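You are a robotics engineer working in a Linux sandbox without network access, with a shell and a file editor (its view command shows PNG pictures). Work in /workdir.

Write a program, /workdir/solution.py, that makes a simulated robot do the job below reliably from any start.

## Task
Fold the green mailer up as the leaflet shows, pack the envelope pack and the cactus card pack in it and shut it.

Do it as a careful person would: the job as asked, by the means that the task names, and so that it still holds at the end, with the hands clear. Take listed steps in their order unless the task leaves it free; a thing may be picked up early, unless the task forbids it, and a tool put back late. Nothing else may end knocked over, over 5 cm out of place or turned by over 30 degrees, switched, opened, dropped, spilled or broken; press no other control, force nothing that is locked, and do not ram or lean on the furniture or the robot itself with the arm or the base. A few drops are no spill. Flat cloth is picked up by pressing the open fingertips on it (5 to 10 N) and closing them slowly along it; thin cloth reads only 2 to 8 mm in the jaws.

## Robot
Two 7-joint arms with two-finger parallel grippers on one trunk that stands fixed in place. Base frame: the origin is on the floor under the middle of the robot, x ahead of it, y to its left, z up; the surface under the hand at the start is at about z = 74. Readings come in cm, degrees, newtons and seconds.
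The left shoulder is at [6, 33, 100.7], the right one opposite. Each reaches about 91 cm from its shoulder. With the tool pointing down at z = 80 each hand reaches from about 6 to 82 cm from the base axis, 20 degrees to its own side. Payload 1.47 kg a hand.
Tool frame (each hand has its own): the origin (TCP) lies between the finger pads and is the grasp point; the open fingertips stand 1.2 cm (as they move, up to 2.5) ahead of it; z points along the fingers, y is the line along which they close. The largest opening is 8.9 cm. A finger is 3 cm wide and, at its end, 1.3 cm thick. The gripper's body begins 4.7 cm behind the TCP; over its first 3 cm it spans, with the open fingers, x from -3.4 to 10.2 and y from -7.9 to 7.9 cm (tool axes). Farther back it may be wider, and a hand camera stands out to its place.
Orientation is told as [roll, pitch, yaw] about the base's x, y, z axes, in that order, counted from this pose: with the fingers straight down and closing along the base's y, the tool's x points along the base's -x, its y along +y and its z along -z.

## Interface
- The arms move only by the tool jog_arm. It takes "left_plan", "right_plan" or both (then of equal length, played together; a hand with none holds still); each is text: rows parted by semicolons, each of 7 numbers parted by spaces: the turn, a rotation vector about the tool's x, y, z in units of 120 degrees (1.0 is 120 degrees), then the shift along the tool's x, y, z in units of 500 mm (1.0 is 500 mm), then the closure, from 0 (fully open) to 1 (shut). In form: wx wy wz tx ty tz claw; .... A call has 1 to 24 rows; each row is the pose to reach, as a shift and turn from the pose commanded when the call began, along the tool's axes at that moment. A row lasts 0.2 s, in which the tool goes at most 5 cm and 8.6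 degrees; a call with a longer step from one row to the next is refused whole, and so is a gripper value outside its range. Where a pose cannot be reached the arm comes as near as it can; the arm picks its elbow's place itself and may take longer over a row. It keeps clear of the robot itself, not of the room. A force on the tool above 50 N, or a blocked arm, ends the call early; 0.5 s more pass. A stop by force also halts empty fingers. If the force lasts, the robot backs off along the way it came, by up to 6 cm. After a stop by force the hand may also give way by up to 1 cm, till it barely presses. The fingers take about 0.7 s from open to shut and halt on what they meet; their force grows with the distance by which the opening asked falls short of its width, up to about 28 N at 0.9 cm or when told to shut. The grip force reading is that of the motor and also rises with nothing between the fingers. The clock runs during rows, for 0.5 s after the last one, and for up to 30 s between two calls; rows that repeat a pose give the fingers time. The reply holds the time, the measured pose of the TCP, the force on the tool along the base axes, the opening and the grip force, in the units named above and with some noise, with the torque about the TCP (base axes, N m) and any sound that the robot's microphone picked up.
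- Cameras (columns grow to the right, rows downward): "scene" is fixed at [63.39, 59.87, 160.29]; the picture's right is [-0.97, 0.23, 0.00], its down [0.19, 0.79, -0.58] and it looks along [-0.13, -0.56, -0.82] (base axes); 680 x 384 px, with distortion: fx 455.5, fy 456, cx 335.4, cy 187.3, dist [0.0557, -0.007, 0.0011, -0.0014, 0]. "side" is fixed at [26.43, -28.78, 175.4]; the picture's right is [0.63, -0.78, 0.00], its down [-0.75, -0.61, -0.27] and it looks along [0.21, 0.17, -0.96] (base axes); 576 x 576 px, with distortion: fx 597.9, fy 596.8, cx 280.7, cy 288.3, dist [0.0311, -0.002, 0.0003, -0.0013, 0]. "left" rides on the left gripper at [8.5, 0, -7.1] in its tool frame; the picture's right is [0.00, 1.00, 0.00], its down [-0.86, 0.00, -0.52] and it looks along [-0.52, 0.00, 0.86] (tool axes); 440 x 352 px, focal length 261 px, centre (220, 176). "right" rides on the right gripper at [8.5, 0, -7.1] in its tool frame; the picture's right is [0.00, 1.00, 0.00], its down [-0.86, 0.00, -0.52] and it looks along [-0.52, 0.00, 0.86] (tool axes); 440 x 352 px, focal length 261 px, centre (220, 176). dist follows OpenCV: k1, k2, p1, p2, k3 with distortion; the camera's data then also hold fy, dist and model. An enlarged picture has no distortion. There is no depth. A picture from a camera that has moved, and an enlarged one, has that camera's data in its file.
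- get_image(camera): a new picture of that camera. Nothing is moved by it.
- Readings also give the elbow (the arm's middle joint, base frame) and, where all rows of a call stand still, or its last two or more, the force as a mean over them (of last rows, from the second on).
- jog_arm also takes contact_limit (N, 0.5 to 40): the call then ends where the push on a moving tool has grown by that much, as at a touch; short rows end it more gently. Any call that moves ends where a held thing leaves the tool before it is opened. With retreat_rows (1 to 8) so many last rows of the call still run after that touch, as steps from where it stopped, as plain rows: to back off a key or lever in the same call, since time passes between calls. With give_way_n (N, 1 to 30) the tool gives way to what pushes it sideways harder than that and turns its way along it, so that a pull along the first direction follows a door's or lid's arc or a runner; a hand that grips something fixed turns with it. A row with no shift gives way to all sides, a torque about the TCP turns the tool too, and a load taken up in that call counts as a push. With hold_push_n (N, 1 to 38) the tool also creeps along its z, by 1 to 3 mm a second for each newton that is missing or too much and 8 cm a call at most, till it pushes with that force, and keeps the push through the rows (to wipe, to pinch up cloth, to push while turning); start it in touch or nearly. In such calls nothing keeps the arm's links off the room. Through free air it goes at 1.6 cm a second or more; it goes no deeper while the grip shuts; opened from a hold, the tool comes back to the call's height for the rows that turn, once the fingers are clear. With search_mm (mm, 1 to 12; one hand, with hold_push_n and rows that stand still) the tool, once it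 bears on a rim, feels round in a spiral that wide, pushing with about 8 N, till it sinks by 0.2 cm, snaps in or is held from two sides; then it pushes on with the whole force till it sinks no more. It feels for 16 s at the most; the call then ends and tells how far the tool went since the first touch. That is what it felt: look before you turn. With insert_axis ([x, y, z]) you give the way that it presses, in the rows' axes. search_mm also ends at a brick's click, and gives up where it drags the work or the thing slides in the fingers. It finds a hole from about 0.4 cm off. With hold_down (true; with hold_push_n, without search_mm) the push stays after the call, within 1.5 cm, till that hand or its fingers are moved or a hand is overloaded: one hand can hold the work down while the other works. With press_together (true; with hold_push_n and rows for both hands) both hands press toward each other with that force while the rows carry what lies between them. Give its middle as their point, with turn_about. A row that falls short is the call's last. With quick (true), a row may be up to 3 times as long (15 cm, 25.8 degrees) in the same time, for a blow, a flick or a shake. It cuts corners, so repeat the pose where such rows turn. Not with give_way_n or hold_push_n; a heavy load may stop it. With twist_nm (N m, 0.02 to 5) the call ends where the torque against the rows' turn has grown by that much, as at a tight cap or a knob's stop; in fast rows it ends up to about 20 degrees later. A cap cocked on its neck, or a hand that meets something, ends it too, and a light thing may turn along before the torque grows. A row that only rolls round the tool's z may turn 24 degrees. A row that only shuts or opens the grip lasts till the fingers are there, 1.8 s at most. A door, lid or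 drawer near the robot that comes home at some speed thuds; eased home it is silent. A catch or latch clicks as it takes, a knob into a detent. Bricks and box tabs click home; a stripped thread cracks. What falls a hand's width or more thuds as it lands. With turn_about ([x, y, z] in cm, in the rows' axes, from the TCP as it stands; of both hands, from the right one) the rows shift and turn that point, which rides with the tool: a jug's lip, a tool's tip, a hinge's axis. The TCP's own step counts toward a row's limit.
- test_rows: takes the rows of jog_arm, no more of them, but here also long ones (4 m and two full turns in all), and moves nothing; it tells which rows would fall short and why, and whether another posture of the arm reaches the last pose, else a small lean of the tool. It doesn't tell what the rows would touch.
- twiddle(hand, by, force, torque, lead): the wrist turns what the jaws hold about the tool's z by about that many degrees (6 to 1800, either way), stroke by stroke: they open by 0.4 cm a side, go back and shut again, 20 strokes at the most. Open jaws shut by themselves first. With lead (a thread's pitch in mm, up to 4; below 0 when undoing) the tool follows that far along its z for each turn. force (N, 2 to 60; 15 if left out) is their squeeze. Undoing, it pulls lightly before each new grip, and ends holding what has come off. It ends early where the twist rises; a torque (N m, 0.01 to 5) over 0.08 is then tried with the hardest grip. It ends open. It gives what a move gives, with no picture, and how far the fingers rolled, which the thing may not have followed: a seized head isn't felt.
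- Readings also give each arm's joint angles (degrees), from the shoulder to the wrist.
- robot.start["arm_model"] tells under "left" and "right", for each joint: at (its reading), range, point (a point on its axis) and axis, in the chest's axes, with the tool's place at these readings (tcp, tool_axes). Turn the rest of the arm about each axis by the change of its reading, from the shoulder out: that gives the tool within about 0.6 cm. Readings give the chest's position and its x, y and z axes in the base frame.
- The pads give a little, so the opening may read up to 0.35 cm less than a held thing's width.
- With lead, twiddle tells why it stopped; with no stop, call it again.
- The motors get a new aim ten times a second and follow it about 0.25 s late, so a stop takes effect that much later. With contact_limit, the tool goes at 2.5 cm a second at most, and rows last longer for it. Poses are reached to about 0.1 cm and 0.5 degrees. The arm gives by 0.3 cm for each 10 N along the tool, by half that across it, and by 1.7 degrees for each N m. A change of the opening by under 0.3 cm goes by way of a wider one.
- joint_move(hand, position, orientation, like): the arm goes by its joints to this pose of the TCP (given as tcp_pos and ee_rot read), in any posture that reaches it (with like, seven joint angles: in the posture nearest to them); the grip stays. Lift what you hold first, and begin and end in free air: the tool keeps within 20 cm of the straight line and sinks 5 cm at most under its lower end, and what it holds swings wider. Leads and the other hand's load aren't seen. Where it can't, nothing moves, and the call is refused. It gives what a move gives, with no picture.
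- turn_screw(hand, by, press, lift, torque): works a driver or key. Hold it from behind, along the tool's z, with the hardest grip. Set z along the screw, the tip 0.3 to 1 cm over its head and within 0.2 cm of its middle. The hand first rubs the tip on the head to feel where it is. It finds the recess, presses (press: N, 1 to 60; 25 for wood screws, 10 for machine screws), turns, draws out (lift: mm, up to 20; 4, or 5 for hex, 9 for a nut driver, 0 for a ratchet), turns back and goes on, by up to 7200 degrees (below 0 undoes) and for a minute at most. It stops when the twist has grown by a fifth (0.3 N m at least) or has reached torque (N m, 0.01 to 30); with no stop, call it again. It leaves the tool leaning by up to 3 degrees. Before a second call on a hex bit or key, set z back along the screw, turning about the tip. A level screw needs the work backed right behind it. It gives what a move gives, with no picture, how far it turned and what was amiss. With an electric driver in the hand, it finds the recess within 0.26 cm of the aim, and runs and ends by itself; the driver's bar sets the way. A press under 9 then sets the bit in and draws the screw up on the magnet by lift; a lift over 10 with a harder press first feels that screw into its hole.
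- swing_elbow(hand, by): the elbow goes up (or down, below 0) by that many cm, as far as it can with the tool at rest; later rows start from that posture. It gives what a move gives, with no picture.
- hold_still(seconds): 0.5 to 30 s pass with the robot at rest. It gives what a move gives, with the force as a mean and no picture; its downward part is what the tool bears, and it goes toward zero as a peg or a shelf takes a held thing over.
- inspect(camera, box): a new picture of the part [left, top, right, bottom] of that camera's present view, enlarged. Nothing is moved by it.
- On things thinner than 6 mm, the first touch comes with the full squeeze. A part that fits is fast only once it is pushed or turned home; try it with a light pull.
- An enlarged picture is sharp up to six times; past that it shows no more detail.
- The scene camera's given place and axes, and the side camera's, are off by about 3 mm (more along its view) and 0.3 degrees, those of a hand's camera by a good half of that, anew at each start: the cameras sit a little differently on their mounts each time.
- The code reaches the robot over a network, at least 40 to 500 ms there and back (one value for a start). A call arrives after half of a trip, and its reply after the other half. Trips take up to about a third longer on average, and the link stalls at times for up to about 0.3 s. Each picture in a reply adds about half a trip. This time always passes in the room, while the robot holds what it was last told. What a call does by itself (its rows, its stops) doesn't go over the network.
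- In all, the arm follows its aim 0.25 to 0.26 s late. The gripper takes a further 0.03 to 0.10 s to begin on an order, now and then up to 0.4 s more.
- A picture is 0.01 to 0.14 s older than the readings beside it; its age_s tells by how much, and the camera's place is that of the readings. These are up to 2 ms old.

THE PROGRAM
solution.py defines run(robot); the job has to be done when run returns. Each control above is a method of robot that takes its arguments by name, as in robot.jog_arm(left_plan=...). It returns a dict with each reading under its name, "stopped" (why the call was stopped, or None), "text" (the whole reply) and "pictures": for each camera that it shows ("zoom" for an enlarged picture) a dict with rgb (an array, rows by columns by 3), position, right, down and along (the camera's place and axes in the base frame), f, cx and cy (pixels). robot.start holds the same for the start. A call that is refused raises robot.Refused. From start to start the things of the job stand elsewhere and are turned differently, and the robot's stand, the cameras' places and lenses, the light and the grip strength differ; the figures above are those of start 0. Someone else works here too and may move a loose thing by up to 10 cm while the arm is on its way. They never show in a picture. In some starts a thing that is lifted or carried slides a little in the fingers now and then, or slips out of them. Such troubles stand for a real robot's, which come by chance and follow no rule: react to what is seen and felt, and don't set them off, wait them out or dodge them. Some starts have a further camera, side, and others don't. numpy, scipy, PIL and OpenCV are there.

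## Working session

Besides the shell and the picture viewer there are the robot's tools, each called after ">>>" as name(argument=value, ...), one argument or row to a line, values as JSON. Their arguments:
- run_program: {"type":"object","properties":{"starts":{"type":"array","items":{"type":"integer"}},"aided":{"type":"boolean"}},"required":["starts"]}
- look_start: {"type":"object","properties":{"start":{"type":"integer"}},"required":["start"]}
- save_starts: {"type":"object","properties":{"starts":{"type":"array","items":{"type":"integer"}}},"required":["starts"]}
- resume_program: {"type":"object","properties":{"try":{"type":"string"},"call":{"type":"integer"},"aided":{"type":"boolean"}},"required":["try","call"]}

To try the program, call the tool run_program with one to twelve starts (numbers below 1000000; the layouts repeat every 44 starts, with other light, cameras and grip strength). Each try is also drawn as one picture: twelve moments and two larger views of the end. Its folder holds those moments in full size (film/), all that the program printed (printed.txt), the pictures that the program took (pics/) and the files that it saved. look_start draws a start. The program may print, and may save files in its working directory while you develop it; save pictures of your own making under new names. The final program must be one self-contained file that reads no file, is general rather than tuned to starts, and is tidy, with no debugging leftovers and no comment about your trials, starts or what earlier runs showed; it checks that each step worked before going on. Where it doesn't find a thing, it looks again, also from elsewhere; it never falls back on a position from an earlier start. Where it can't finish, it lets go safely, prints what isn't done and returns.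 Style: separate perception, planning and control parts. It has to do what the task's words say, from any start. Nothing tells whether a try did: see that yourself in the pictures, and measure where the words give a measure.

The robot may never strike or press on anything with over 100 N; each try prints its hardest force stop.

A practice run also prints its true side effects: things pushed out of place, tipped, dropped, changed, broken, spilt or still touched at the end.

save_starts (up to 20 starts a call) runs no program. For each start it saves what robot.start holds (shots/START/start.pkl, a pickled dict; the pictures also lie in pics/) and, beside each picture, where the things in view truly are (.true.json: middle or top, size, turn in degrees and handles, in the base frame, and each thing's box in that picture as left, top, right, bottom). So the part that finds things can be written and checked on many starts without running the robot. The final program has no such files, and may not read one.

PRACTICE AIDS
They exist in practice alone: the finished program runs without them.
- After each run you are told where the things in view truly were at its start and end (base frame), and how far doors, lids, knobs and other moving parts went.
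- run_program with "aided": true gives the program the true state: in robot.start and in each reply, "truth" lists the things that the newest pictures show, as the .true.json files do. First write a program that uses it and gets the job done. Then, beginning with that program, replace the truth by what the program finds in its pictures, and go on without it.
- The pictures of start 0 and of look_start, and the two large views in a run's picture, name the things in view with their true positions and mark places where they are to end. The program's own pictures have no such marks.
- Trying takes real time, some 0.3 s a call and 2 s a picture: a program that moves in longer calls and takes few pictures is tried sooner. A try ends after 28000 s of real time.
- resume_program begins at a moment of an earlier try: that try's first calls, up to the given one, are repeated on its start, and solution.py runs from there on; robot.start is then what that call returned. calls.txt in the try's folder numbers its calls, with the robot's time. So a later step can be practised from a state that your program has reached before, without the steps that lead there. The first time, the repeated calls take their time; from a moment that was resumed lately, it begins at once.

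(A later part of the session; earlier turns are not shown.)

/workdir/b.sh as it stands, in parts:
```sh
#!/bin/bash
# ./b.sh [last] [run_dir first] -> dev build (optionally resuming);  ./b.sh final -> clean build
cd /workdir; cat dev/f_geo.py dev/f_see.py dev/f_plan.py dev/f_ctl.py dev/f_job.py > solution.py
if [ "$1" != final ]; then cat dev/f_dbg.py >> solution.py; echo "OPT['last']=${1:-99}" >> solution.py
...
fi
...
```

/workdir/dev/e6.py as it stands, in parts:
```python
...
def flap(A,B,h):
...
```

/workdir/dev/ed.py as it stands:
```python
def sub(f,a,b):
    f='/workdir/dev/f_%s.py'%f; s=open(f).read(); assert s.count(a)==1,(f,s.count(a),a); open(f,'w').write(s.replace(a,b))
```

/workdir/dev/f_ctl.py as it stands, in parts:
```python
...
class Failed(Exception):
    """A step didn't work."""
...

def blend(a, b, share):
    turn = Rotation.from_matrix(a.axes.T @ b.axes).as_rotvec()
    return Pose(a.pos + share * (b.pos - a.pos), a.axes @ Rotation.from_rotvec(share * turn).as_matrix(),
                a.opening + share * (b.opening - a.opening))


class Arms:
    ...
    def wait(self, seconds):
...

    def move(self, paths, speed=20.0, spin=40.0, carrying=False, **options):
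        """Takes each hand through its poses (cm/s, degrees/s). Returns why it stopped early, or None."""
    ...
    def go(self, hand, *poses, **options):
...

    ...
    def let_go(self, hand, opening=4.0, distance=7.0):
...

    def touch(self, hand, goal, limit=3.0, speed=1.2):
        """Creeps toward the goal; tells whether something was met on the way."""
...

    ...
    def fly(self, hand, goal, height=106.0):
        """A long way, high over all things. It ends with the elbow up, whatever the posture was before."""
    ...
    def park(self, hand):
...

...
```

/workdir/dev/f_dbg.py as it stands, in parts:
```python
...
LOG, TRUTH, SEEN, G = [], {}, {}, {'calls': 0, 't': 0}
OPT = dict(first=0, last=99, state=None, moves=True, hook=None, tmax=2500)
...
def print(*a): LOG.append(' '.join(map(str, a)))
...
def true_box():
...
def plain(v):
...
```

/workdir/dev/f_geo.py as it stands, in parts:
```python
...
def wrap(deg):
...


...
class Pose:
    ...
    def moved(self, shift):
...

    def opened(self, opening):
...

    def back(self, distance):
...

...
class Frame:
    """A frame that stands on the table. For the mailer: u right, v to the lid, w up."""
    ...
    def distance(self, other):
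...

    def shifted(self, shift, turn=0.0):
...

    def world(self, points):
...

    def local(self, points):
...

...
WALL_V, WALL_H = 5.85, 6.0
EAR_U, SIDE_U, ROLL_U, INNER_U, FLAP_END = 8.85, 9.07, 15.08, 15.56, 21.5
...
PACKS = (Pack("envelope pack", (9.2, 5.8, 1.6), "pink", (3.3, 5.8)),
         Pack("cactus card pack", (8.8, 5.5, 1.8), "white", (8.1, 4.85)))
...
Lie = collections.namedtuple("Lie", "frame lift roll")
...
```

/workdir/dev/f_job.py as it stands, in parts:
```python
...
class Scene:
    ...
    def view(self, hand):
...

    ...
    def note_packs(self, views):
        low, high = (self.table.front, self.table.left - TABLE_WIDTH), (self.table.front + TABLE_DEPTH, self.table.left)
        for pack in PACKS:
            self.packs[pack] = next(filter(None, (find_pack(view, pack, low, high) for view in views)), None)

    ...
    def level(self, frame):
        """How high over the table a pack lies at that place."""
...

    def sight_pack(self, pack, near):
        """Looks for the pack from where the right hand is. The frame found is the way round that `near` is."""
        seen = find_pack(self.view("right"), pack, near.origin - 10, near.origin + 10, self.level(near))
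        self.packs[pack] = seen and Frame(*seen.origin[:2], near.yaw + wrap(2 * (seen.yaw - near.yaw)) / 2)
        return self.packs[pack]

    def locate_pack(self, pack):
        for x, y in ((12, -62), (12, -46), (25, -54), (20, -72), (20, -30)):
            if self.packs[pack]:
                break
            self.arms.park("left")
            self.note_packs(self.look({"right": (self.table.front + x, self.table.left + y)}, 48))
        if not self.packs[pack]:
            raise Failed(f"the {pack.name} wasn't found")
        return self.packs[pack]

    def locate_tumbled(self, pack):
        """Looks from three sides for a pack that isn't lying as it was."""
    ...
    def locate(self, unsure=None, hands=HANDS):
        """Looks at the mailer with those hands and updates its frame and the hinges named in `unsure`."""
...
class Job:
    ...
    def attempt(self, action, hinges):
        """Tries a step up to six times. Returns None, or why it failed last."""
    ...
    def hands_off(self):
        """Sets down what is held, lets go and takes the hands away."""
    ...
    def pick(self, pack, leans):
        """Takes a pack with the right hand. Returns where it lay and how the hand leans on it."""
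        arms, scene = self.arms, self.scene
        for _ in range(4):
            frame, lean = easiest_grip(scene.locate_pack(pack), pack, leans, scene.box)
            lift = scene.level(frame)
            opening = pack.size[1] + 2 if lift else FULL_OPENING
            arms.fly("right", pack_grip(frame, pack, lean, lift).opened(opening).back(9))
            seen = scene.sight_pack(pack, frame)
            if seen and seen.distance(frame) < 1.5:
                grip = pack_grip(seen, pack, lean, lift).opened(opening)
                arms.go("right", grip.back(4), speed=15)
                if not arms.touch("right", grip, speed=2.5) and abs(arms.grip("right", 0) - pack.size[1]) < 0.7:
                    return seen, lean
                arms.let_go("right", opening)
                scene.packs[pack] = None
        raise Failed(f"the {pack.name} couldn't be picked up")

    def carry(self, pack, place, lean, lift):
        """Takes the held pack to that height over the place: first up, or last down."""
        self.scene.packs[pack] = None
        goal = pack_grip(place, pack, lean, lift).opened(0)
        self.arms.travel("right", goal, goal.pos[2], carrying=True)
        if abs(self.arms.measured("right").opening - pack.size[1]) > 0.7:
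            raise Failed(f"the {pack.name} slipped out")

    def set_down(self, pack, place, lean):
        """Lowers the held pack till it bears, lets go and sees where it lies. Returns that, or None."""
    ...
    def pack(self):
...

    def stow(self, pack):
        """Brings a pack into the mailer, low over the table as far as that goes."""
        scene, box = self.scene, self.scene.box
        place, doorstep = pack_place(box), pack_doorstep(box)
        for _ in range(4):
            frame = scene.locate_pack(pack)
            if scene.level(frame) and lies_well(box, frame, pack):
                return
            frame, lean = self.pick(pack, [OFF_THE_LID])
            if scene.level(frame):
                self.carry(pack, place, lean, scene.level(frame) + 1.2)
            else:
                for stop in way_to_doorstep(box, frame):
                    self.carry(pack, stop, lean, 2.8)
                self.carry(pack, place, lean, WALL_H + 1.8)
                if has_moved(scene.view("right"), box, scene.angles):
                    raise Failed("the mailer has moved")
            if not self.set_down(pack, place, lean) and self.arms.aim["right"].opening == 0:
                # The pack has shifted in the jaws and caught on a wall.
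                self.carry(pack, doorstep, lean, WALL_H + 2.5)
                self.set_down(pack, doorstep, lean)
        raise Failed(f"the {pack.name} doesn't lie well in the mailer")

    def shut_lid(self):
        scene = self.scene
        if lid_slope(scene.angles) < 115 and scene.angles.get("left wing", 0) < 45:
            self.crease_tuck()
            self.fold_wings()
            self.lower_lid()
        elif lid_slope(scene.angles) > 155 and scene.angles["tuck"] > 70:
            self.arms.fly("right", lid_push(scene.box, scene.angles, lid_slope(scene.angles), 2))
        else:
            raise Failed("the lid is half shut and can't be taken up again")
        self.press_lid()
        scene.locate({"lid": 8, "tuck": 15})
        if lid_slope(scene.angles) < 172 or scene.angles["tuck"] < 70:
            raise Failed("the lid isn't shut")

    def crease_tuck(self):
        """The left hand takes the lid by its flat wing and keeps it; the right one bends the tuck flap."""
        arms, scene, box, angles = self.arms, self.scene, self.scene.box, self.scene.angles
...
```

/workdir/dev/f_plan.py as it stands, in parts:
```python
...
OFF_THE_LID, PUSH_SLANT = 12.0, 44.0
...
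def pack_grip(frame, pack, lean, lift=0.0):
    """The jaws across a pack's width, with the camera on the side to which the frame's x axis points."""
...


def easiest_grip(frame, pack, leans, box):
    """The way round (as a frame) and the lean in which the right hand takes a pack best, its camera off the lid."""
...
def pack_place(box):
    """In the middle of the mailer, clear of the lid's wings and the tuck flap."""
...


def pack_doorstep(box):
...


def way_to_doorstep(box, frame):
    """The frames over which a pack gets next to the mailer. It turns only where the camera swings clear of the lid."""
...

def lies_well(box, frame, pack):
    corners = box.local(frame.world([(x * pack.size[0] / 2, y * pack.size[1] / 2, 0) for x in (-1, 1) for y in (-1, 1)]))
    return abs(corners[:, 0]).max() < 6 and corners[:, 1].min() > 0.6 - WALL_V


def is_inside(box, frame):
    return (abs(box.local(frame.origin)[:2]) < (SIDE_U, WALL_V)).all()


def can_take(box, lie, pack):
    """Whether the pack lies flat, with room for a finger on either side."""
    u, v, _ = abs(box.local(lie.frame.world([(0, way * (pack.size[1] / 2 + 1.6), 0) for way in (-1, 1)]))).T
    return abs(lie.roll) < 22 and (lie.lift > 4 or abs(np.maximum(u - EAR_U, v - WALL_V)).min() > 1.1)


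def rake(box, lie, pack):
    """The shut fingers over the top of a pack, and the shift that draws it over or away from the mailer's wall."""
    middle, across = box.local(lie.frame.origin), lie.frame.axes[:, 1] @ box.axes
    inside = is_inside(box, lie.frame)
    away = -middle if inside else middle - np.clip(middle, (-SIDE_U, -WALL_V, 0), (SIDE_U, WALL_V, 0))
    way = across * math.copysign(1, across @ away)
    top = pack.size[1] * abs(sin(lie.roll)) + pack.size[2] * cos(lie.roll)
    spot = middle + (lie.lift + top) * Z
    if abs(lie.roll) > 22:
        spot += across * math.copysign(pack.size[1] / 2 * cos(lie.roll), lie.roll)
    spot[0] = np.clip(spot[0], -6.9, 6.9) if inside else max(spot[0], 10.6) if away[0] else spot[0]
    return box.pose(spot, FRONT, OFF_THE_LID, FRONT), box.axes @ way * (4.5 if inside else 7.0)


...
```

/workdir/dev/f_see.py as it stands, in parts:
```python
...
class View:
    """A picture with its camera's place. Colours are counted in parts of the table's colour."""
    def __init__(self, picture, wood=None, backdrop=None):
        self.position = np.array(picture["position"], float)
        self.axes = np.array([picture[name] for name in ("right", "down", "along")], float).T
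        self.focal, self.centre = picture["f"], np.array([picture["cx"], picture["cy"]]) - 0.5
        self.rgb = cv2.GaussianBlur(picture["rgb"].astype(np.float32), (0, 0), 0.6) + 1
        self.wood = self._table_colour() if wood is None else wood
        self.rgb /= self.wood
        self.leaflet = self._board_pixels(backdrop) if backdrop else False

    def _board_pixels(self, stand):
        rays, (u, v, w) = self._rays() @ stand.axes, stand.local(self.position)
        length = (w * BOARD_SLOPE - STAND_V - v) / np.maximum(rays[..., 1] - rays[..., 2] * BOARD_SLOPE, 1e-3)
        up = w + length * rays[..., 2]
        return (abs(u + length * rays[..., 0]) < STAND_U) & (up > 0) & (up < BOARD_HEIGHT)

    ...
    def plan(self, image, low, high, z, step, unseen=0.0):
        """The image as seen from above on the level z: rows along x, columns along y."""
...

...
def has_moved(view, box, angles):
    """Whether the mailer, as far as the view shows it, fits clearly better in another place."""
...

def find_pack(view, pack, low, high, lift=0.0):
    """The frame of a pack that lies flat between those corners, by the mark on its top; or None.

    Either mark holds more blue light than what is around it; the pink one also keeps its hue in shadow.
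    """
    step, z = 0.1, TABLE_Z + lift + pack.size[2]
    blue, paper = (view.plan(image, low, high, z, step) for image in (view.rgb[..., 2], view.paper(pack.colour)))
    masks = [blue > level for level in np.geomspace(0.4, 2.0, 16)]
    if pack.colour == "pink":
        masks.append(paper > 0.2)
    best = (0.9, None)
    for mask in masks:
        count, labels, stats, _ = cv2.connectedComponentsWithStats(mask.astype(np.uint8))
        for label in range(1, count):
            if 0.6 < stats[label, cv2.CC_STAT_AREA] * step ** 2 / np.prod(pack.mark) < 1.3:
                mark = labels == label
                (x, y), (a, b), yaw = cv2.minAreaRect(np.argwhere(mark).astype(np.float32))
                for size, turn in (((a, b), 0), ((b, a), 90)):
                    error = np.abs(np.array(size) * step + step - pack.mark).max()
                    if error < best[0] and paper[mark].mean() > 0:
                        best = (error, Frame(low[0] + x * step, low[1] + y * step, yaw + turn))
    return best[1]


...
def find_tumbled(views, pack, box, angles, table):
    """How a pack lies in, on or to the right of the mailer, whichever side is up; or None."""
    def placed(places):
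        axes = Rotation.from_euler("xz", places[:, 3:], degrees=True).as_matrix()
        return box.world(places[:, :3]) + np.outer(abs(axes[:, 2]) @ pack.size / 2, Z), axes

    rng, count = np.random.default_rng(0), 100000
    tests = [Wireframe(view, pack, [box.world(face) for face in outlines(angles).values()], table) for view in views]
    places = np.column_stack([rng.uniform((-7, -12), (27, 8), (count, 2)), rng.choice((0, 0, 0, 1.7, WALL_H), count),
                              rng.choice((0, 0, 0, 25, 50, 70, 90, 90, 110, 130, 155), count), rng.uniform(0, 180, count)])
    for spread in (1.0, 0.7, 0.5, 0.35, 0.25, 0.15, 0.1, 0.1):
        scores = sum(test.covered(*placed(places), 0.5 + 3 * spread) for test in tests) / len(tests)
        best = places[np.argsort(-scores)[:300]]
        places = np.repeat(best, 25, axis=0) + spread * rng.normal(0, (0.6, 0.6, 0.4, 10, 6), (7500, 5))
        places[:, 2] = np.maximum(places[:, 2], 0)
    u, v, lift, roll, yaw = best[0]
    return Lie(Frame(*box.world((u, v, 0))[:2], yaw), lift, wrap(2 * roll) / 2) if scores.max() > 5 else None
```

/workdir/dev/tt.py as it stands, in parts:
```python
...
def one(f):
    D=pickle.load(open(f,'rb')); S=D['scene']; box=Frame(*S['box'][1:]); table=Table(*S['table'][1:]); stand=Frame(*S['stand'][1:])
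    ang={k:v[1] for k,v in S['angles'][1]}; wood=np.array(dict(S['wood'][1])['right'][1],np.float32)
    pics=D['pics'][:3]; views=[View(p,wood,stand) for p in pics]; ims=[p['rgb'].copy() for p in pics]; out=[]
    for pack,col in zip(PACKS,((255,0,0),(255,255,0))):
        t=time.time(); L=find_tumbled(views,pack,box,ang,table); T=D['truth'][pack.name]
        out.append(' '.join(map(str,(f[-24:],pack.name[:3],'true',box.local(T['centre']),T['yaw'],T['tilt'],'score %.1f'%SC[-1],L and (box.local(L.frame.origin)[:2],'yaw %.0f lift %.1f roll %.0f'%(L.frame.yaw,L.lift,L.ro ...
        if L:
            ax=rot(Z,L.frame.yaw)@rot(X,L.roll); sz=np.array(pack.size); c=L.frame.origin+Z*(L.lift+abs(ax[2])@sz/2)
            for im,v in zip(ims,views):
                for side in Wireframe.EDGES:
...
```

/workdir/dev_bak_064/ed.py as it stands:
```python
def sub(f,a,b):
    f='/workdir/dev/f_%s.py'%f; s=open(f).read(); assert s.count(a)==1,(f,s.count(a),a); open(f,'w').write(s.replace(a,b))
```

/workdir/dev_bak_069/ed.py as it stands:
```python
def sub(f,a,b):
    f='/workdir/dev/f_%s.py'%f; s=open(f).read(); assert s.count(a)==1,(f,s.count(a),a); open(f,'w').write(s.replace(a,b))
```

```bash
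cd /workdir && python3 - <<'E'
exec(open('/workdir/dev/ed.py').read())
sub('see','''yaw), lift, wrap(2 * roll) / 2) if''','''yaw), lift * (lift > 1), wrap(2 * roll) / 2) if''')
sub('see',"if scores.max() > 5 else None","if scores.max() > 6 else None")
sub('plan','''def lies_well(box, frame, pack):
    corners = box.local(frame.world([(x * pack.size[0] / 2, y * pack.size[1] / 2, 0) for x in (-1, 1) for y in (-1, 1)]))
    return abs(corners[:, 0]).max() < 6 and corners[:, 1].min() > 0.6 - WALL_V


def is_inside(box, frame):
    return (abs(box.local(frame.origin)[:2]) < (SIDE_U, WALL_V)).all()
''','''def is_inside(box, frame):
    return (abs(box.local(frame.origin)[:2]) < (SIDE_U, WALL_V)).all()


def is_flat(lie):
    return abs(lie.roll) < 22


def lies_well(box, lie, pack):
    """Whether the pack lies low in the mailer, out of the way of the lid's wings and the tuck flap."""
    corners = box.local(lie.frame.world([(x * pack.size[0] / 2, y * pack.size[1] / 2, 0) for x in (-1, 1) for y in (-1, 1)]))
    return (is_inside(box, lie.frame) and is_flat(lie) and lie.lift < 3
            and abs(corners[:, 0]).max() < 6 and corners[:, 1].min() > 0.6 - WALL_V)
''')
sub('plan',"return abs(lie.roll) < 22 and (lie.lift > 4","return is_flat(lie) and (lie.lift > 4")
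sub('plan',"    if abs(lie.roll) > 22:\n","    if not is_flat(lie):\n")
sub('ctl','''def blend(a, b, share):''','''class NoGrip(Failed):
    """A pack's label wasn't seen, or didn't lead to a hold on it."""


def blend(a, b, share):''')
sub('job','''            raise Failed(f"the {pack.name} wasn't found")
        return self.packs[pack]''','''            raise NoGrip(f"the {pack.name} wasn't found")
        return self.packs[pack]''')
sub('job','''            if seen and seen.distance(frame) < 1.5:
                grip = pack_grip(seen, pack, lean, lift).opened(opening)
                arms.go("right", grip.back(4), speed=15)
                if not arms.touch("right", grip, speed=2.5) and abs(arms.grip("right", 0) - pack.size[1]) < 0.7:
                    return seen, lean
                arms.let_go("right", opening)
                scene.packs[pack] = None
        raise Failed(f"the {pack.name} couldn't be picked up")
''','''            if seen and seen.distance(frame) < 1.5 and self.grasp(pack, pack_grip(seen, pack, lean, lift).opened(opening)):
                return seen, lean
        raise NoGrip(f"the {pack.name} couldn't be picked up")

    def grasp(self, pack, grip):
        """Comes down on a pack with the open jaws and shuts them. Tells whether they hold it."""
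        arms = self.arms
        self.scene.packs[pack] = None
        arms.go("right", grip.back(4), speed=15)
        if not arms.touch("right", grip, speed=2.5) and abs(arms.grip("right", 0) - pack.size[1]) < 0.7:
            return True
        arms.let_go("right", grip.opening)
        return False
''')
sub('job','''        self.scene.packs[pack] = None
        goal = pack_grip(place, pack, lean, lift).opened(0)''','''        goal = pack_grip(place, pack, lean, lift).opened(0)''')
s=open('dev/f_job.py').read()
a=s.index('    def stow(self, pack):'); b=s.index('    def shut_lid(self):')
s=s[:a]+'''    def stow(self, pack):
        """Brings a pack into the mailer. It is taken by its label or, if it has tumbled, by its outline."""
        scene = self.scene
        for _ in range(8):
            try:
                frame = scene.locate_pack(pack)
                if lies_well(scene.box, Lie(frame, scene.level(frame), 0), pack):
                    return
                frame, lean = self.pick(pack, [OFF_THE_LID])
                self.put_in(pack, frame, lean, scene.level(frame))
            except NoGrip:
                lie = scene.locate_tumbled(pack)
                if lies_well(scene.box, lie, pack):
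                    return
                self.recover(pack, lie)
        raise Failed(f"the {pack.name} doesn't lie well in the mailer")

    def put_in(self, pack, frame, lean, lift):
        """Carries the held pack from where it lay into the mailer, low over the table as far as that goes."""
        scene, box = self.scene, self.scene.box
        place, doorstep = pack_place(box), pack_doorstep(box)
        if is_inside(box, frame):
            self.carry(pack, place, lean, max(lift, scene.level(place)) + 1.2)
        else:
            for stop in way_to_doorstep(box, frame):
                self.carry(pack, stop, lean, lift + 2.8)
            self.carry(pack, place, lean, WALL_H + 1.8)
            if has_moved(scene.view("right"), box, scene.angles):
                raise Failed("the mailer has moved")
        if not self.set_down(pack, place, lean) and self.arms.aim["right"].opening == 0:
            # The pack has shifted in the jaws and caught on a wall.
            self.carry(pack, doorstep, lean, WALL_H + 2.5)
            self.set_down(pack, doorstep, lean)

    def recover(self, pack, lie):
        """Packs a tumbled pack if the jaws can take it; else draws it flat and off the wall with a fingertip."""
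        arms, box = self.arms, self.scene.box
        self.scene.packs[pack] = None
        if can_take(box, lie, pack):
            frame, lean = easiest_grip(lie.frame, pack, [OFF_THE_LID], box)
            grip = pack_grip(frame, pack, lean, lie.lift).opened(pack.size[1] + 2)
            arms.fly("right", grip.back(9))
            if self.grasp(pack, grip):
                return self.put_in(pack, frame, lean, lie.lift)
        top, shift = rake(box, lie, pack)
        arms.fly("right", top.back(7))
        arms.go("right", top.back(1.5), speed=8)
        arms.touch("right", top.back(-1.5), limit=2)
        arms.move({"right": [arms.aim["right"].moved(shift)]}, speed=1.5, hold_push_n=3)
        arms.go("right", arms.aim["right"].back(8), speed=10)

'''+s[b:]
open('dev/f_job.py','w').write(s)
E
cat > dev/extra.py <<'E'
OPT['tmax']=3600
DROPS=[(0,10.5,0,0),(0,7,1,0),(0,14,0,1),(1,11,0,1),(1,6.5,1,0),(1,9.8,1,0)]
_ft=find_tumbled
def tr(pack):
    T=TRUTH[pack.name]; return '%s yaw %s tilt %s'%(true_box().local(T['centre']),T['yaw'],T['tilt'])
def find_tumbled(views,pack,box,*a):
    L=_ft(views,pack,box,*a); G['n']=G.get('n',0)+1
    print('  @ tumbled',G['n'],pack.name[:3],L and (true_box().local(L.frame.origin)[:2],'yaw %.0f lift %.1f roll %.0f'%(L.frame.yaw,L.lift,L.roll)),'TRUE',tr(pack))
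    pickle.dump(dict(pics=PICS[-3:],truth=dict(TRUTH),scene={k: plain(v) for k, v in vars(G['job'].scene).items() if k not in ('robot','arms')}),open('shots_%02d_%d.pkl'%(G['n'],PACKS.index(pack)),'wb'))
    return L
PICS=[]; _vi=View.__init__
def vi(s,p,*a): PICS.append(p); del PICS[:-3]; _vi(s,p,*a)
View.__init__=vi
def drop(job, pack, u, dv, moving):
    arms, scene = job.arms, job.scene
    arms.park('left')
    if scene.packs[pack]: frame, lean = job.pick(pack, [OFF_THE_LID])
    else:
        frame, lean = easiest_grip(Frame(*TRUTH[pack.name]['centre'][:2],TRUTH[pack.name]['yaw']), pack, [OFF_THE_LID], scene.box)
        grip=pack_grip(frame,pack,lean,TRUTH[pack.name]['foot_top_z'][0]-74).opened(pack.size[1]+2); arms.fly('right',grip.back(9)); job.grasp(pack,grip)
    box = scene.box
    if not scene.level(frame):
        for stop in way_to_doorstep(box, frame): job.carry(pack, stop, lean, 2.8)
    at=lambda u: pack_place(box).shifted(box.axes @ (u, dv-3*u/17, 0))
    if moving:
        job.carry(pack, at(17), lean, WALL_H+1.8)
        arms.move({'right':[pack_grip(at(u),pack,lean,WALL_H+1.8).opened(0),pack_grip(at(u-4),pack,lean,WALL_H+1.8).opened(7),pack_grip(at(0),pack,lean,WALL_H+1.8).opened(7)]},speed=24.5)
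    else:
        job.carry(pack, at(u), lean, WALL_H+1.8); arms.grip('right', 8)
    arms.wait(1); arms.go('right', arms.aim['right'].back(8)); job.hands_off(); scene.locate({'back':8,'lid':6})
    print('@@ DROPPED',pack.name,u,dv,moving,tr(pack))
def hook(job):
    for i,*a in DROPS:
        if i and not job.scene.packed: job.scene.packed.append(PACKS[0])
        try: drop(job, PACKS[i], *a)
        except Failed as e: print('@@ drop failed',e); job.hands_off()
        r=job.attempt(lambda: job.stow(PACKS[i]), [])
        print('@@ RESULT',r,[tr(p) for p in PACKS],true_box().origin,true_box().yaw,'t=%.0f'%G['t'])
        if r: break
OPT['hook']=hook
E
./b.sh 8 063_start29 9
```

```text
'call': 285
1984 solution.py
```

>>> resume_program(
  try="063_start29",
  call=285,
  aided=true,
)

```text
start 29: the program ran to its end; ended at 1643 s after 630 calls; force stops 0; side effects: none; picture: runs/071_start29/film.png
truly, at the start (base frame, cm): green mailer middle [58.3, 13.3, 74.1], turned 17.0 degrees; envelope pack middle [61.0, -8.0, 74.8], turned -99.0 degrees; green mailer inside top [58.2, 13.7, 74.2], turned 17.0 degrees; cactus card pack middle [50.7, -22.9, 74.9], turned -35.0 degrees; green mailer left front ear middle [49.8, 1.7, 74.1], turned to -0.0 degrees (shut 90.0, open 0.0); green mailer left back ear middle [44.8, 18.4, 74.1], turned to 0.0 degrees (shut 90.0, open 0.0); green mailer left outer wall middle [46.7, 9.8, 74.1], turned to -0.0 degrees (shut 90.0, open 0.0); green mailer left wall top middle [43.6, 8.9, 74.1], turned to 0.0 degrees (shut 90.0, open 0.0); green mailer left inner wall middle [40.5, 8.0, 74.1], turned to 0.0 degrees (shut 90.0, open 0.0); green mailer left lid wing middle [43.1, 27.3, 74.1], turned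 to 0.0 degrees (shut 90.0, open 0.0); green mailer back wall middle [55.8, 21.8, 74.1], turned to -0.0 degrees (shut 90.0, open 0.0); green mailer lid middle [53.3, 30.2, 74.1], turned to -0.0 degrees (shut 90.0, open 0.0); green mailer front wall middle [60.8, 4.8, 74.1], turned to 0.0 degrees (shut 90.0, open 0.0); green mailer tuck flap middle [50.9, 38.2, 74.1], turned to -0.0 degrees (shut 90.0, open 0.0); green mailer right back ear middle [66.8, 24.9, 74.1], turned to 0.0 degrees (shut 90.0, open 0.0); green mailer right outer wall middle [69.9, 16.7, 74.1], turned to -0.0 degrees (shut 90.0, open 0.0)
truly, at the end (base frame, cm): green mailer middle [51.5, 2.5, 74.1], turned -90.0 degrees; envelope pack middle [52.5, 2.2, 75.0], turned 2.0 degrees; green mailer inside top [51.9, 2.5, 74.2], turned -90.0 degrees; cactus card pack middle [52.3, 2.2, 76.7], turned 0.0 degrees; green mailer left lid wing middle [59.0, 13.1, 85.9], turned to 0.1 degrees (shut 90.0, open 0.0); green mailer left wall top middle [51.4, 11.4, 80.1], turned to 88.1 degrees (shut 90.0, open 0.0); green mailer left outer wall middle [51.4, 11.6, 77.1], turned to 89.6 degrees (shut 90.0, open 0.0); green mailer left inner wall middle [51.4, 11.1, 77.2], turned to 92.0 degrees (shut 90.0, open 0.0); tea towel middle [55.5, -59.8, 74.1]; green mailer right lid wing middle [59.2, -8.0, 85.9], turned to 0.1 degrees (shut 90.0, open 0.0); green mailer right wall top middle [51.5, -6.4, 80.1], turned to 89.0 degrees (shut 90.0, open 0.0); green mailer right front ear middle [48.2, -6.4, 77.0], turned to 89.5 degrees (shut 90.0, open 0.0)
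truly, parts that move: green mailer left front ear turns from 90 (shut) to 0 (open) degrees: -0 at the start, -0 to -0 on the way, -0 at the end; green mailer left back ear turns from 90 (shut) to 0 (open) degrees: 0 at the start, 0 to 0 on the way, 0 at the end; green mailer left outer wall turns from 90 (shut) to 0 (open) degrees: -0 at the start, -0 to -0 on the way, -0 at the end; green mailer left wall top turns from 90 (shut) to 0 (open) degrees: 0 at the start, 0 to 0 on the way, 0 at the end; green mailer left inner wall turns from 90 (shut) to 0 (open) degrees: 0 at the start, 0 to 0 on the way, 0 at the end; green mailer left lid wing turns from 90 (shut) to 0 (open) degrees: 0 at the start, 0 to 0 on the way, 0 at the end; green mailer back wall turns from 90 (shut) to 0 (open) degrees: -0 at the start, -0 to -0 on the way, -0 at the end; green mailer lid turns from 90 (shut) to 0 (open) degrees: -0 at the start, -0 to -0 on the way, -0 at the end
The mailer is folded, packed and shut.
```

```bash
cd /workdir; grep -E "@|!!!!|recover" runs/071_start29/log.txt | cut -c1-230
```

```text
@@ DROPPED envelope pack 10.5 0 0 [10.7 -2.2  8.6] yaw 1.0 tilt 0
  @ tumbled 1 env (array([15.9, -2.2]), 'yaw -179 lift 0.0 roll -2') TRUE [10.7 -2.2  8.6] yaw 1.0 tilt 0
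  @ tumbled 2 env (array([-0.3,  0.2]), 'yaw 180 lift 0.0 roll -3') TRUE [-0.7  0.3  1. ] yaw 1.0 tilt 180
@@ RESULT None ['[-0.7  0.3  1. ] yaw 1.0 tilt 180', '[28.7 -9.2  0.9] yaw -90.0 tilt 0'] [51.1  1.8 74. ] -92.0 t=787
@@ DROPPED envelope pack 7 1 0 [2.3 0.4 1. ] yaw 0.0 tilt 0
@@ RESULT None ['[2.3 0.4 1. ] yaw 0.0 tilt 0', '[28.7 -9.2  0.9] yaw -90.0 tilt 0'] [51.1  1.8 74. ] -92.0 t=837
@@ DROPPED envelope pack 14 0 1 [ 2.4 -1.1  1. ] yaw 0.0 tilt 180
  @ tumbled 3 env (array([ 2.9, -1.6]), 'yaw -0 lift 1.2 roll -0') TRUE [ 2.4 -1.1  1. ] yaw 0.0 tilt 180
  @ tumbled 4 env (array([0.5, 1. ]), 'yaw 1 lift 0.0 roll 1') TRUE [0.3 1.  1. ] yaw 2.0 tilt 180
@@ RESULT None ['[0.3 1.  1. ] yaw 2.0 tilt 180', '[ 28.8 -11.1   0.9] yaw -90.0 tilt 0'] [51.5  2.4 74. ] -89.0 t=994
@@ DROPPED cactus card pack 11 0 1 [14.2 -0.5  0.9] yaw 1.0 tilt 180
  @ tumbled 5 cac (array([14.5, -0.6]), 'yaw 1 lift 0.0 roll 1') TRUE [14.2 -0.5  0.9] yaw 1.0 tilt 180
587 1105s recover:1744 R(14.5,-1.0,3.4)w0.0 
588 1108s recover:1745 R(14.4,-0.6,2.1)w0.0 
589 1113s recover:1746 R(21.5,-0.4,2.1)w0.0F(-1,0,3) CCP(51.3,-17.9,74.9|1/180) 
590 1115s recover:1747 R(21.5,-2.2,9.9)w0.0 
  @ tumbled 6 cac (array([20.7, -0.3]), 'yaw 0 lift 0.0 roll 0') TRUE [20.5 -0.2  0.9] yaw 1.0 tilt 180
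  @ tumbled 7 cac (array([0.5, 0.8]), 'yaw 1 lift 1.8 roll 1') TRUE [0.3 0.6 2.7] yaw 180.0 tilt 180
@@ RESULT None ['[0.3 1.  1. ] yaw 2.0 tilt 180', '[0.3 0.6 2.7] yaw 180.0 tilt 180'] [51.5  2.5 74. ] -90.0 t=1245
@@ DROPPED cactus card pack 6.5 1 0 [2.8 0.7 2.7] yaw -178.0 tilt 0
@@ RESULT None ['[0.3 1.  1. ] yaw 2.0 tilt 180', '[2.8 0.7 2.7] yaw -178.0 tilt 0'] [51.5  2.5 74. ] -90.0 t=1295
@@ DROPPED cactus card pack 9.8 1 0 [10.1  0.2  8.7] yaw -179.0 tilt 0
  @ tumbled 8 cac (array([14.3,  0.2]), 'yaw -178 lift 0.0 roll -5') TRUE [10.1  0.2  8.7] yaw -179.0 tilt 0
762 1398s recover:1744 R(14.3,-0.0,3.8)w0.0 
763 1400s recover:1745 R(14.1,0.2,2.2)w0.0 CCP(51.8,-11.4,74.9|-179/180) 
764 1406s recover:1746 R(21.2,0.6,2.1)w0.0F(-1,1,2) CCP(52.1,-17.8,74.9|-178/180) 
765 1407s recover:1747 R(21.4,-1.2,9.8)w0.0 
  @ tumbled 9 cac (array([20.8,  0.6]), 'yaw -178 lift 0.0 roll 0') TRUE [20.4  0.5  0.9] yaw -178.0 tilt 180
@@ RESULT the right arm was stopped: out of reach ['[0.3 1.  1. ] yaw 2.0 tilt 180', '[0.3 0.8 2.7] yaw 0.0 tilt 180'] [51.5  2.5 74. ] -90.0 t=1643
```

```bash
cd /workdir && sed -n '/@ tumbled 9/,$p' runs/071_start29/log.txt | cut -c1-260 | head -70
```

```text
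  @ tumbled 9 cac (array([20.8,  0.6]), 'yaw -178 lift 0.0 roll 0') TRUE [20.4  0.5  0.9] yaw -178.0 tilt 180
802 1471s grasp:1370 R(20.8,1.6,5.0)w7.5 
803 1473s grasp:1371 R(20.7,0.6,1.2)w7.5 
804 1475s grasp:1371 R(20.8,0.7,0.8)w5.5 CCP(52.0,-18.3,74.9|-178/180) 
805 1476s carry:1379 R(20.9,0.6,3.5)w5.5 CCP(52.0,-18.4,77.6|-179/180) 
806 1478s carry:1379 R(28.2,0.6,3.4)w5.5 CCP(52.0,-25.8,77.5|-179/180) 
807 1482s carry:1379 R(28.3,0.6,3.4)w5.5 CCP(52.2,-25.9,77.6|-67/179) 
808 1483s carry:1379 R(28.2,0.7,3.5)w5.5 CCP(52.2,-25.9,77.6|-60/180) 
809 1485s carry:1379 R(17.4,-2.1,3.5)w5.5 CCP(49.4,-14.9,77.7|0/180) 
810 1487s carry:1379 R(17.2,-2.3,8.5)w5.5 CCP(49.4,-14.8,82.7|0/180) 
811 1488s carry:1379 R(0.3,0.7,8.4)w5.4 CCP(52.3,2.1,82.6|0/180) 
  * confirm call 812  err(0.43,-0.33|0.4)
813 1493s set_down:1387 R(0.3,0.8,3.4)w5.4 CCP(52.3,2.2,77.5|0/180) 
814 1495s set_down:1388 R(0.3,0.7,2.6)w5.4 CCP(52.3,2.2,76.7|0/180) 
815 1496s set_down:1391 R(0.3,0.7,2.9)w7.1 
816 1498s set_down:1391 R(0.4,-1.3,11.7)w7.1 
  * pack ccp none 
  * pack ep none 
  * pack ccp none 
  * pack ep none 
  * pack ccp none 
  * pack ep none 
  * pack ccp none 
  * pack ep none 
  * pack ccp none 
  * pack ep none 
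  * pack ccp err(31.15,-23.90|-90.0) 
  REFUSED joint_move it found no way there; nothing moved
  REFUSED joint_move it found no way there; nothing moved
  REFUSED joint_move it found no way there; nothing moved
837 1527s pick:1360 R(19.5,25.1,24.0)w8.9q12,62,-11,19,18,90,80 right hand out of reach, approached as far as the arm can: row 11 (row 11: the arm is stretched; short by 2.8 
838 1528s hands_off:1329 R(19.6,25.0,24.4)w8.9q12,61,-11,22,18,90,80 right hand out of reach, approached as far as the arm can: row 1 (row 1: the arm is stretched; short by 3.0 cm
  * fit call 846 v2 s2 err(0.27,-0.20|0.3) q0.000 back 86/85 lid -8/-7 
  REFUSED joint_move it found no way there; nothing moved
  REFUSED joint_move it found no way there; nothing moved
  REFUSED joint_move it found no way there; nothing moved
850 1547s pick:1360 R(24.8,25.3,23.8)w8.9q7,60,-11,24,19,91,79 right hand out of reach, approached as far as the arm can: row 11 (row 11: the arm is stretched; short by 0.5 
853 1551s hands_off:1329 R(24.9,25.3,24.0)w8.9q7,59,-8,26,17,90,79 right hand out of reach, approached as far as the arm can: row 1 (row 1: the arm is stretched; short by 3.2 cm
  * fit call 861 v2 s2 err(0.35,-0.36|0.5) q0.000 back 86/85 lid -8/-7 
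  REFUSED joint_move it found no way there; nothing moved
  REFUSED joint_move it found no way there; nothing moved
  REFUSED joint_move it found no way there; nothing moved
865 1568s pick:1360 R(25.0,25.2,24.0)w8.9q8,59,-14,25,22,90,78 right hand out of reach, approached as far as the arm can: row 11 (row 11: the arm is stretched; short by 0.6 
868 1572s hands_off:1329 R(25.0,25.1,24.5)w8.9q8,61,-13,20,21,93,79 right hand out of reach, approached as far as the arm can: row 1 (row 1: the arm is stretched; short by 2.8 cm
  * fit call 876 v2 s2 err(0.33,-0.27|0.3) q0.000 back 86/85 lid -8/-7 
  REFUSED joint_move it found no way there; nothing moved
  REFUSED joint_move it found no way there; nothing moved
  REFUSED joint_move it found no way there; nothing moved
880 1590s pick:1360 R(24.9,25.3,23.8)w8.9q8,62,-13,20,21,92,79 right hand out of reach, approached as far as the arm can: row 11 (row 11: the arm is stretched; short by 0.6 
883 1595s hands_off:1329 R(25.0,25.2,23.9)w8.9q7,62,-12,19,21,93,79 right hand out of reach, approached as far as the arm can: row 1 (row 1: the arm is stretched; short by 3.3 cm
  * fit call 891 v2 s2 err(0.47,-0.29|0.4) q0.000 back 86/85 lid -8/-7 
  REFUSED joint_move it found no way there; nothing moved
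  REFUSED joint_move it found no way there; nothing moved
  REFUSED joint_move it found no way there; nothing moved
895 1613s pick:1360 R(24.8,25.3,23.7)w8.9q8,60,-11,23,19,91,79 right hand out of reach, approached as far as the arm can: row 11 (row 11: the arm is stretched; short by 0.5 
898 1617s hands_off:1329 R(24.8,25.3,23.7)w8.9q7,59,-7,26,16,89,80 right hand out of reach, approached as far as the arm can: row 1 (row 1: the arm is stretched; short by 3.4 cm
  * fit call 906 v2 s2 err(0.32,-0.30|0.4) q0.000 back 86/85 lid -8/-7 
  REFUSED joint_move it found no way there; nothing moved
  REFUSED joint_move it found no way there; nothing moved
  REFUSED joint_move it found no way there; nothing moved
910 1635s pick:1360 R(24.8,25.3,23.5)w8.9q8,62,-14,22,22,92,79 right hand out of reach, approached as far as the arm can: row 11 (row 11: the arm is stretched; short by 0.6 
913 1639s hands_off:1329 R(24.9,25.2,23.8)w8.9q8,62,-14,20,23,93,79 right hand out of reach, approached as far as the arm can: row 1 (row 1: the arm is stretched; short by 3.4 cm
@@ RESULT the right arm was stopped: out of reach ['[0.3 1.  1. ] yaw 2.0 tilt 180', '[0.3 0.8 2.7] yaw 0.0 tilt 180'] [51.5  2.5 74. ] -90.0 t=1643
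The mailer is folded, packed and shut.
```

```bash
cd /workdir && python3 - <<'E'
exec(open('/workdir/dev/ed.py').read())
sub('see',"self._board_pixels(backdrop)","self.board_pixels(backdrop)")
sub('see',"def _board_pixels(self, stand):","def board_pixels(self, stand):")
sub('see',"def find_pack(view, pack, low, high, lift=0.0):","def find_pack(view, pack, stand, low, high, lift=0.0):")
sub('see',"""    blue, paper = (view.plan(image, low, high, z, step) for image in (view.rgb[..., 2], view.paper(pack.colour)))
""","""    paper = np.where(view.board_pixels(stand), -1, view.paper(pack.colour))
    blue, paper = (view.plan(image, low, high, z, step) for image in (view.rgb[..., 2], paper))
""")
sub('job',"find_pack(view, pack, low, high) for view in views","find_pack(view, pack, self.stand, low, high) for view in views")
sub('job',"""find_pack(self.view("right"), pack, near.origin - 10""","""find_pack(self.view("right"), pack, self.stand, near.origin - 10""")
sub('job',"""            lift = scene.level(frame)
            opening =""","""            lift, scene.packs[pack] = scene.level(frame), None
            opening =""")
E
sed -i 's/^DROPS=.*/DROPS=[(0,10.3,0,0),(1,7.9,0,0)]/' dev/extra.py; ./b.sh 8 063_start29 9
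```

```text
'call': 285
1985 solution.py
```

>>> resume_program(
  try="063_start29",
  call=285,
  aided=true,
)

```text
start 29: the program ran to its end; ended at 1053 s after 252 calls; force stops 0; side effects: none; picture: runs/072_start29/film.png
truly, at the start (base frame, cm): green mailer middle [58.3, 13.3, 74.1], turned 17.0 degrees; envelope pack middle [61.0, -8.0, 74.8], turned -99.0 degrees; green mailer inside top [58.2, 13.7, 74.2], turned 17.0 degrees; cactus card pack middle [50.7, -22.9, 74.9], turned -35.0 degrees; green mailer left front ear middle [49.8, 1.7, 74.1], turned to -0.0 degrees (shut 90.0, open 0.0); green mailer left back ear middle [44.8, 18.4, 74.1], turned to 0.0 degrees (shut 90.0, open 0.0); green mailer left outer wall middle [46.7, 9.8, 74.1], turned to -0.0 degrees (shut 90.0, open 0.0); green mailer left wall top middle [43.6, 8.9, 74.1], turned to 0.0 degrees (shut 90.0, open 0.0); green mailer left inner wall middle [40.5, 8.0, 74.1], turned to 0.0 degrees (shut 90.0, open 0.0); green mailer left lid wing middle [43.1, 27.3, 74.1], turned to 0.0 degrees (shut 90.0, open 0.0); green mailer back wall middle [55.8, 21.8, 74.1], turned to -0.0 degrees (shut 90.0, open 0.0); green mailer lid middle [53.3, 30.2, 74.1], turned to -0.0 degrees (shut 90.0, open 0.0); green mailer front wall middle [60.8, 4.8, 74.1], turned to 0.0 degrees (shut 90.0, open 0.0); green mailer tuck flap middle [50.9, 38.2, 74.1], turned to -0.0 degrees (shut 90.0, open 0.0); green mailer right back ear middle [66.8, 24.9, 74.1], turned to 0.0 degrees (shut 90.0, open 0.0); green mailer right outer wall middle [69.9, 16.7, 74.1], turned to -0.0 degrees (shut 90.0, open 0.0)
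truly, at the end (base frame, cm): green mailer middle [51.0, 3.3, 74.1], turned -92.0 degrees; envelope pack middle [52.0, 6.8, 75.0], turned -6.0 degrees; green mailer inside top [51.4, 3.3, 74.2], turned -92.0 degrees; cactus card pack middle [50.4, 1.8, 76.0], turned -6.0 degrees; green mailer left lid wing middle [59.0, 13.5, 85.9], turned to 0.1 degrees (shut 90.0, open 0.0); green mailer left wall top middle [51.3, 12.1, 80.1], turned to 88.1 degrees (shut 90.0, open 0.0); green mailer left outer wall middle [51.3, 12.4, 77.1], turned to 89.6 degrees (shut 90.0, open 0.0); green mailer left inner wall middle [51.3, 11.9, 77.2], turned to 92.1 degrees (shut 90.0, open 0.0); green mailer right lid wing middle [58.3, -7.5, 85.9], turned to 0.1 degrees (shut 90.0, open 0.0); tea towel middle [55.5, -59.8, 74.1]; green mailer right wall top middle [50.7, -5.6, 80.1], turned to 89.2 degrees (shut 90.0, open 0.0)
truly, parts that move: green mailer left front ear turns from 90 (shut) to 0 (open) degrees: -0 at the start, -0 to -0 on the way, -0 at the end; green mailer left back ear turns from 90 (shut) to 0 (open) degrees: 0 at the start, 0 to 0 on the way, 0 at the end; green mailer left outer wall turns from 90 (shut) to 0 (open) degrees: -0 at the start, -0 to -0 on the way, -0 at the end; green mailer left wall top turns from 90 (shut) to 0 (open) degrees: 0 at the start, 0 to 0 on the way, 0 at the end; green mailer left inner wall turns from 90 (shut) to 0 (open) degrees: 0 at the start, 0 to 0 on the way, 0 at the end; green mailer left lid wing turns from 90 (shut) to 0 (open) degrees: 0 at the start, 0 to 0 on the way, 0 at the end; green mailer back wall turns from 90 (shut) to 0 (open) degrees: -0 at the start, -0 to -0 on the way, -0 at the end; green mailer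 lid turns from 90 (shut) to 0 (open) degrees: -0 at the start, -0 to -0 on the way, -0 at the end
The mailer is folded, packed and shut.
```

```bash
cd /workdir; grep -E "@|!!!!|recover|pack .* err" runs/072_start29/log.txt | cut -c1-230
```

```text
  * pack ep err(0.15,0.20|1.0) 
@@ DROPPED envelope pack 10.3 0 0 [11.4 -2.   2.9] yaw 1.0 tilt 90
  * pack ccp err(0.00,-0.30|0.0) 
  * pack ccp err(0.05,-0.50|0.0) 
  * pack ccp err(0.05,-0.45|0.0) 
  * pack ccp err(0.10,-0.20|0.0) 
  * pack ccp err(-0.10,-0.30|0.0) 
  @ tumbled 1 env (array([11.6, -2. ]), 'yaw 0 lift 0.0 roll -88') TRUE [11.4 -2.   2.9] yaw 1.0 tilt 90
351 725s recover:1745 R(11.6,-2.2,7.3)w0.0 
352 728s recover:1746 R(11.6,-2.0,6.0)w0.0 
353 733s recover:1747 R(18.7,-1.9,4.4)w0.0 EP(48.9,-12.6,74.8|1/180) 
354 735s recover:1748 R(18.8,-3.5,12.3)w0.0 
  * pack ccp err(0.20,-0.20|0.0) 
  * pack ccp err(-0.05,-0.35|0.0) 
  * pack ccp err(0.15,-0.30|0.0) 
  * pack ccp err(0.10,-0.25|0.0) 
  * pack ccp err(0.15,-0.35|0.0) 
  @ tumbled 2 env (array([15.4, -2.1]), 'yaw -179 lift 0.0 roll -1') TRUE [15.2 -2.1  0.8] yaw 1.0 tilt 180
  * pack ccp err(0.25,-0.20|0.0) 
  * pack ccp err(0.10,-0.35|0.0) 
  * pack ccp err(0.00,-0.30|0.0) 
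  * pack ccp err(0.10,-0.45|0.0) 
  * pack ccp err(-0.05,-0.30|0.0) 
  @ tumbled 3 env (array([-0.6,  0.3]), 'yaw 180 lift 0.0 roll -3') TRUE [-0.7  0.3  1. ] yaw 0.0 tilt 180
@@ RESULT None ['[-0.7  0.3  1. ] yaw 0.0 tilt 180', '[28.5 -9.7  0.9] yaw -90.0 tilt 0'] [51.1  1.7 74. ] -91.0 t=868
  * pack ccp err(0.25,0.10|0.0) 
@@ DROPPED cactus card pack 7.9 0 0 [ 4.3 -0.8  2. ] yaw -1.0 tilt 160
  @ tumbled 4 cac (array([ 4.6, -0.1]), 'yaw 178 lift 0.0 roll 5') TRUE [ 4.3 -0.8  2. ] yaw -1.0 tilt 160
498 984s recover:1745 R(4.7,-0.4,3.7)w0.0 
499 986s recover:1746 R(4.7,-0.3,3.4)w0.0 
500 990s recover:1747 R(1.7,-0.2,3.4)w0.0F(0,2,2) GM(51.0,3.3,74.1|-92) EP(52.0,6.8,75.0|-6/180) CCP(50.4,1.8,75.9|-6/160) 
501 991s recover:1748 R(1.7,-1.8,11.2)w0.0 
  @ tumbled 5 cac (array([ 1.9, -0.1]), 'yaw -7 lift 0.0 roll 1') TRUE [ 1.5 -0.5  2. ] yaw -6.0 tilt 160
@@ RESULT None ['[-3.5  0.9  1. ] yaw -6.0 tilt 180', '[ 1.5 -0.5  2. ] yaw -6.0 tilt 160'] [51.   3.3 74. ] -92.0 t=1040
```

```bash
cd /workdir && python3 - <<'E'
exec(open('/workdir/dev/ed.py').read())
sub('plan',"box.axes @ way * (4.5 if inside else 7.0)","box.axes @ way * (7.0 if not inside else 2.7 if is_flat(lie) else 4.5)")
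E
cp dev/extra.py dev/extra_drop.py; echo "OPT['tmax']=3600" > dev/extra.py; ./b.sh final; cp solution.py final_073.py; awk 'length>125' solution.py | wc -l
```

```text
1830 solution.py
0
```

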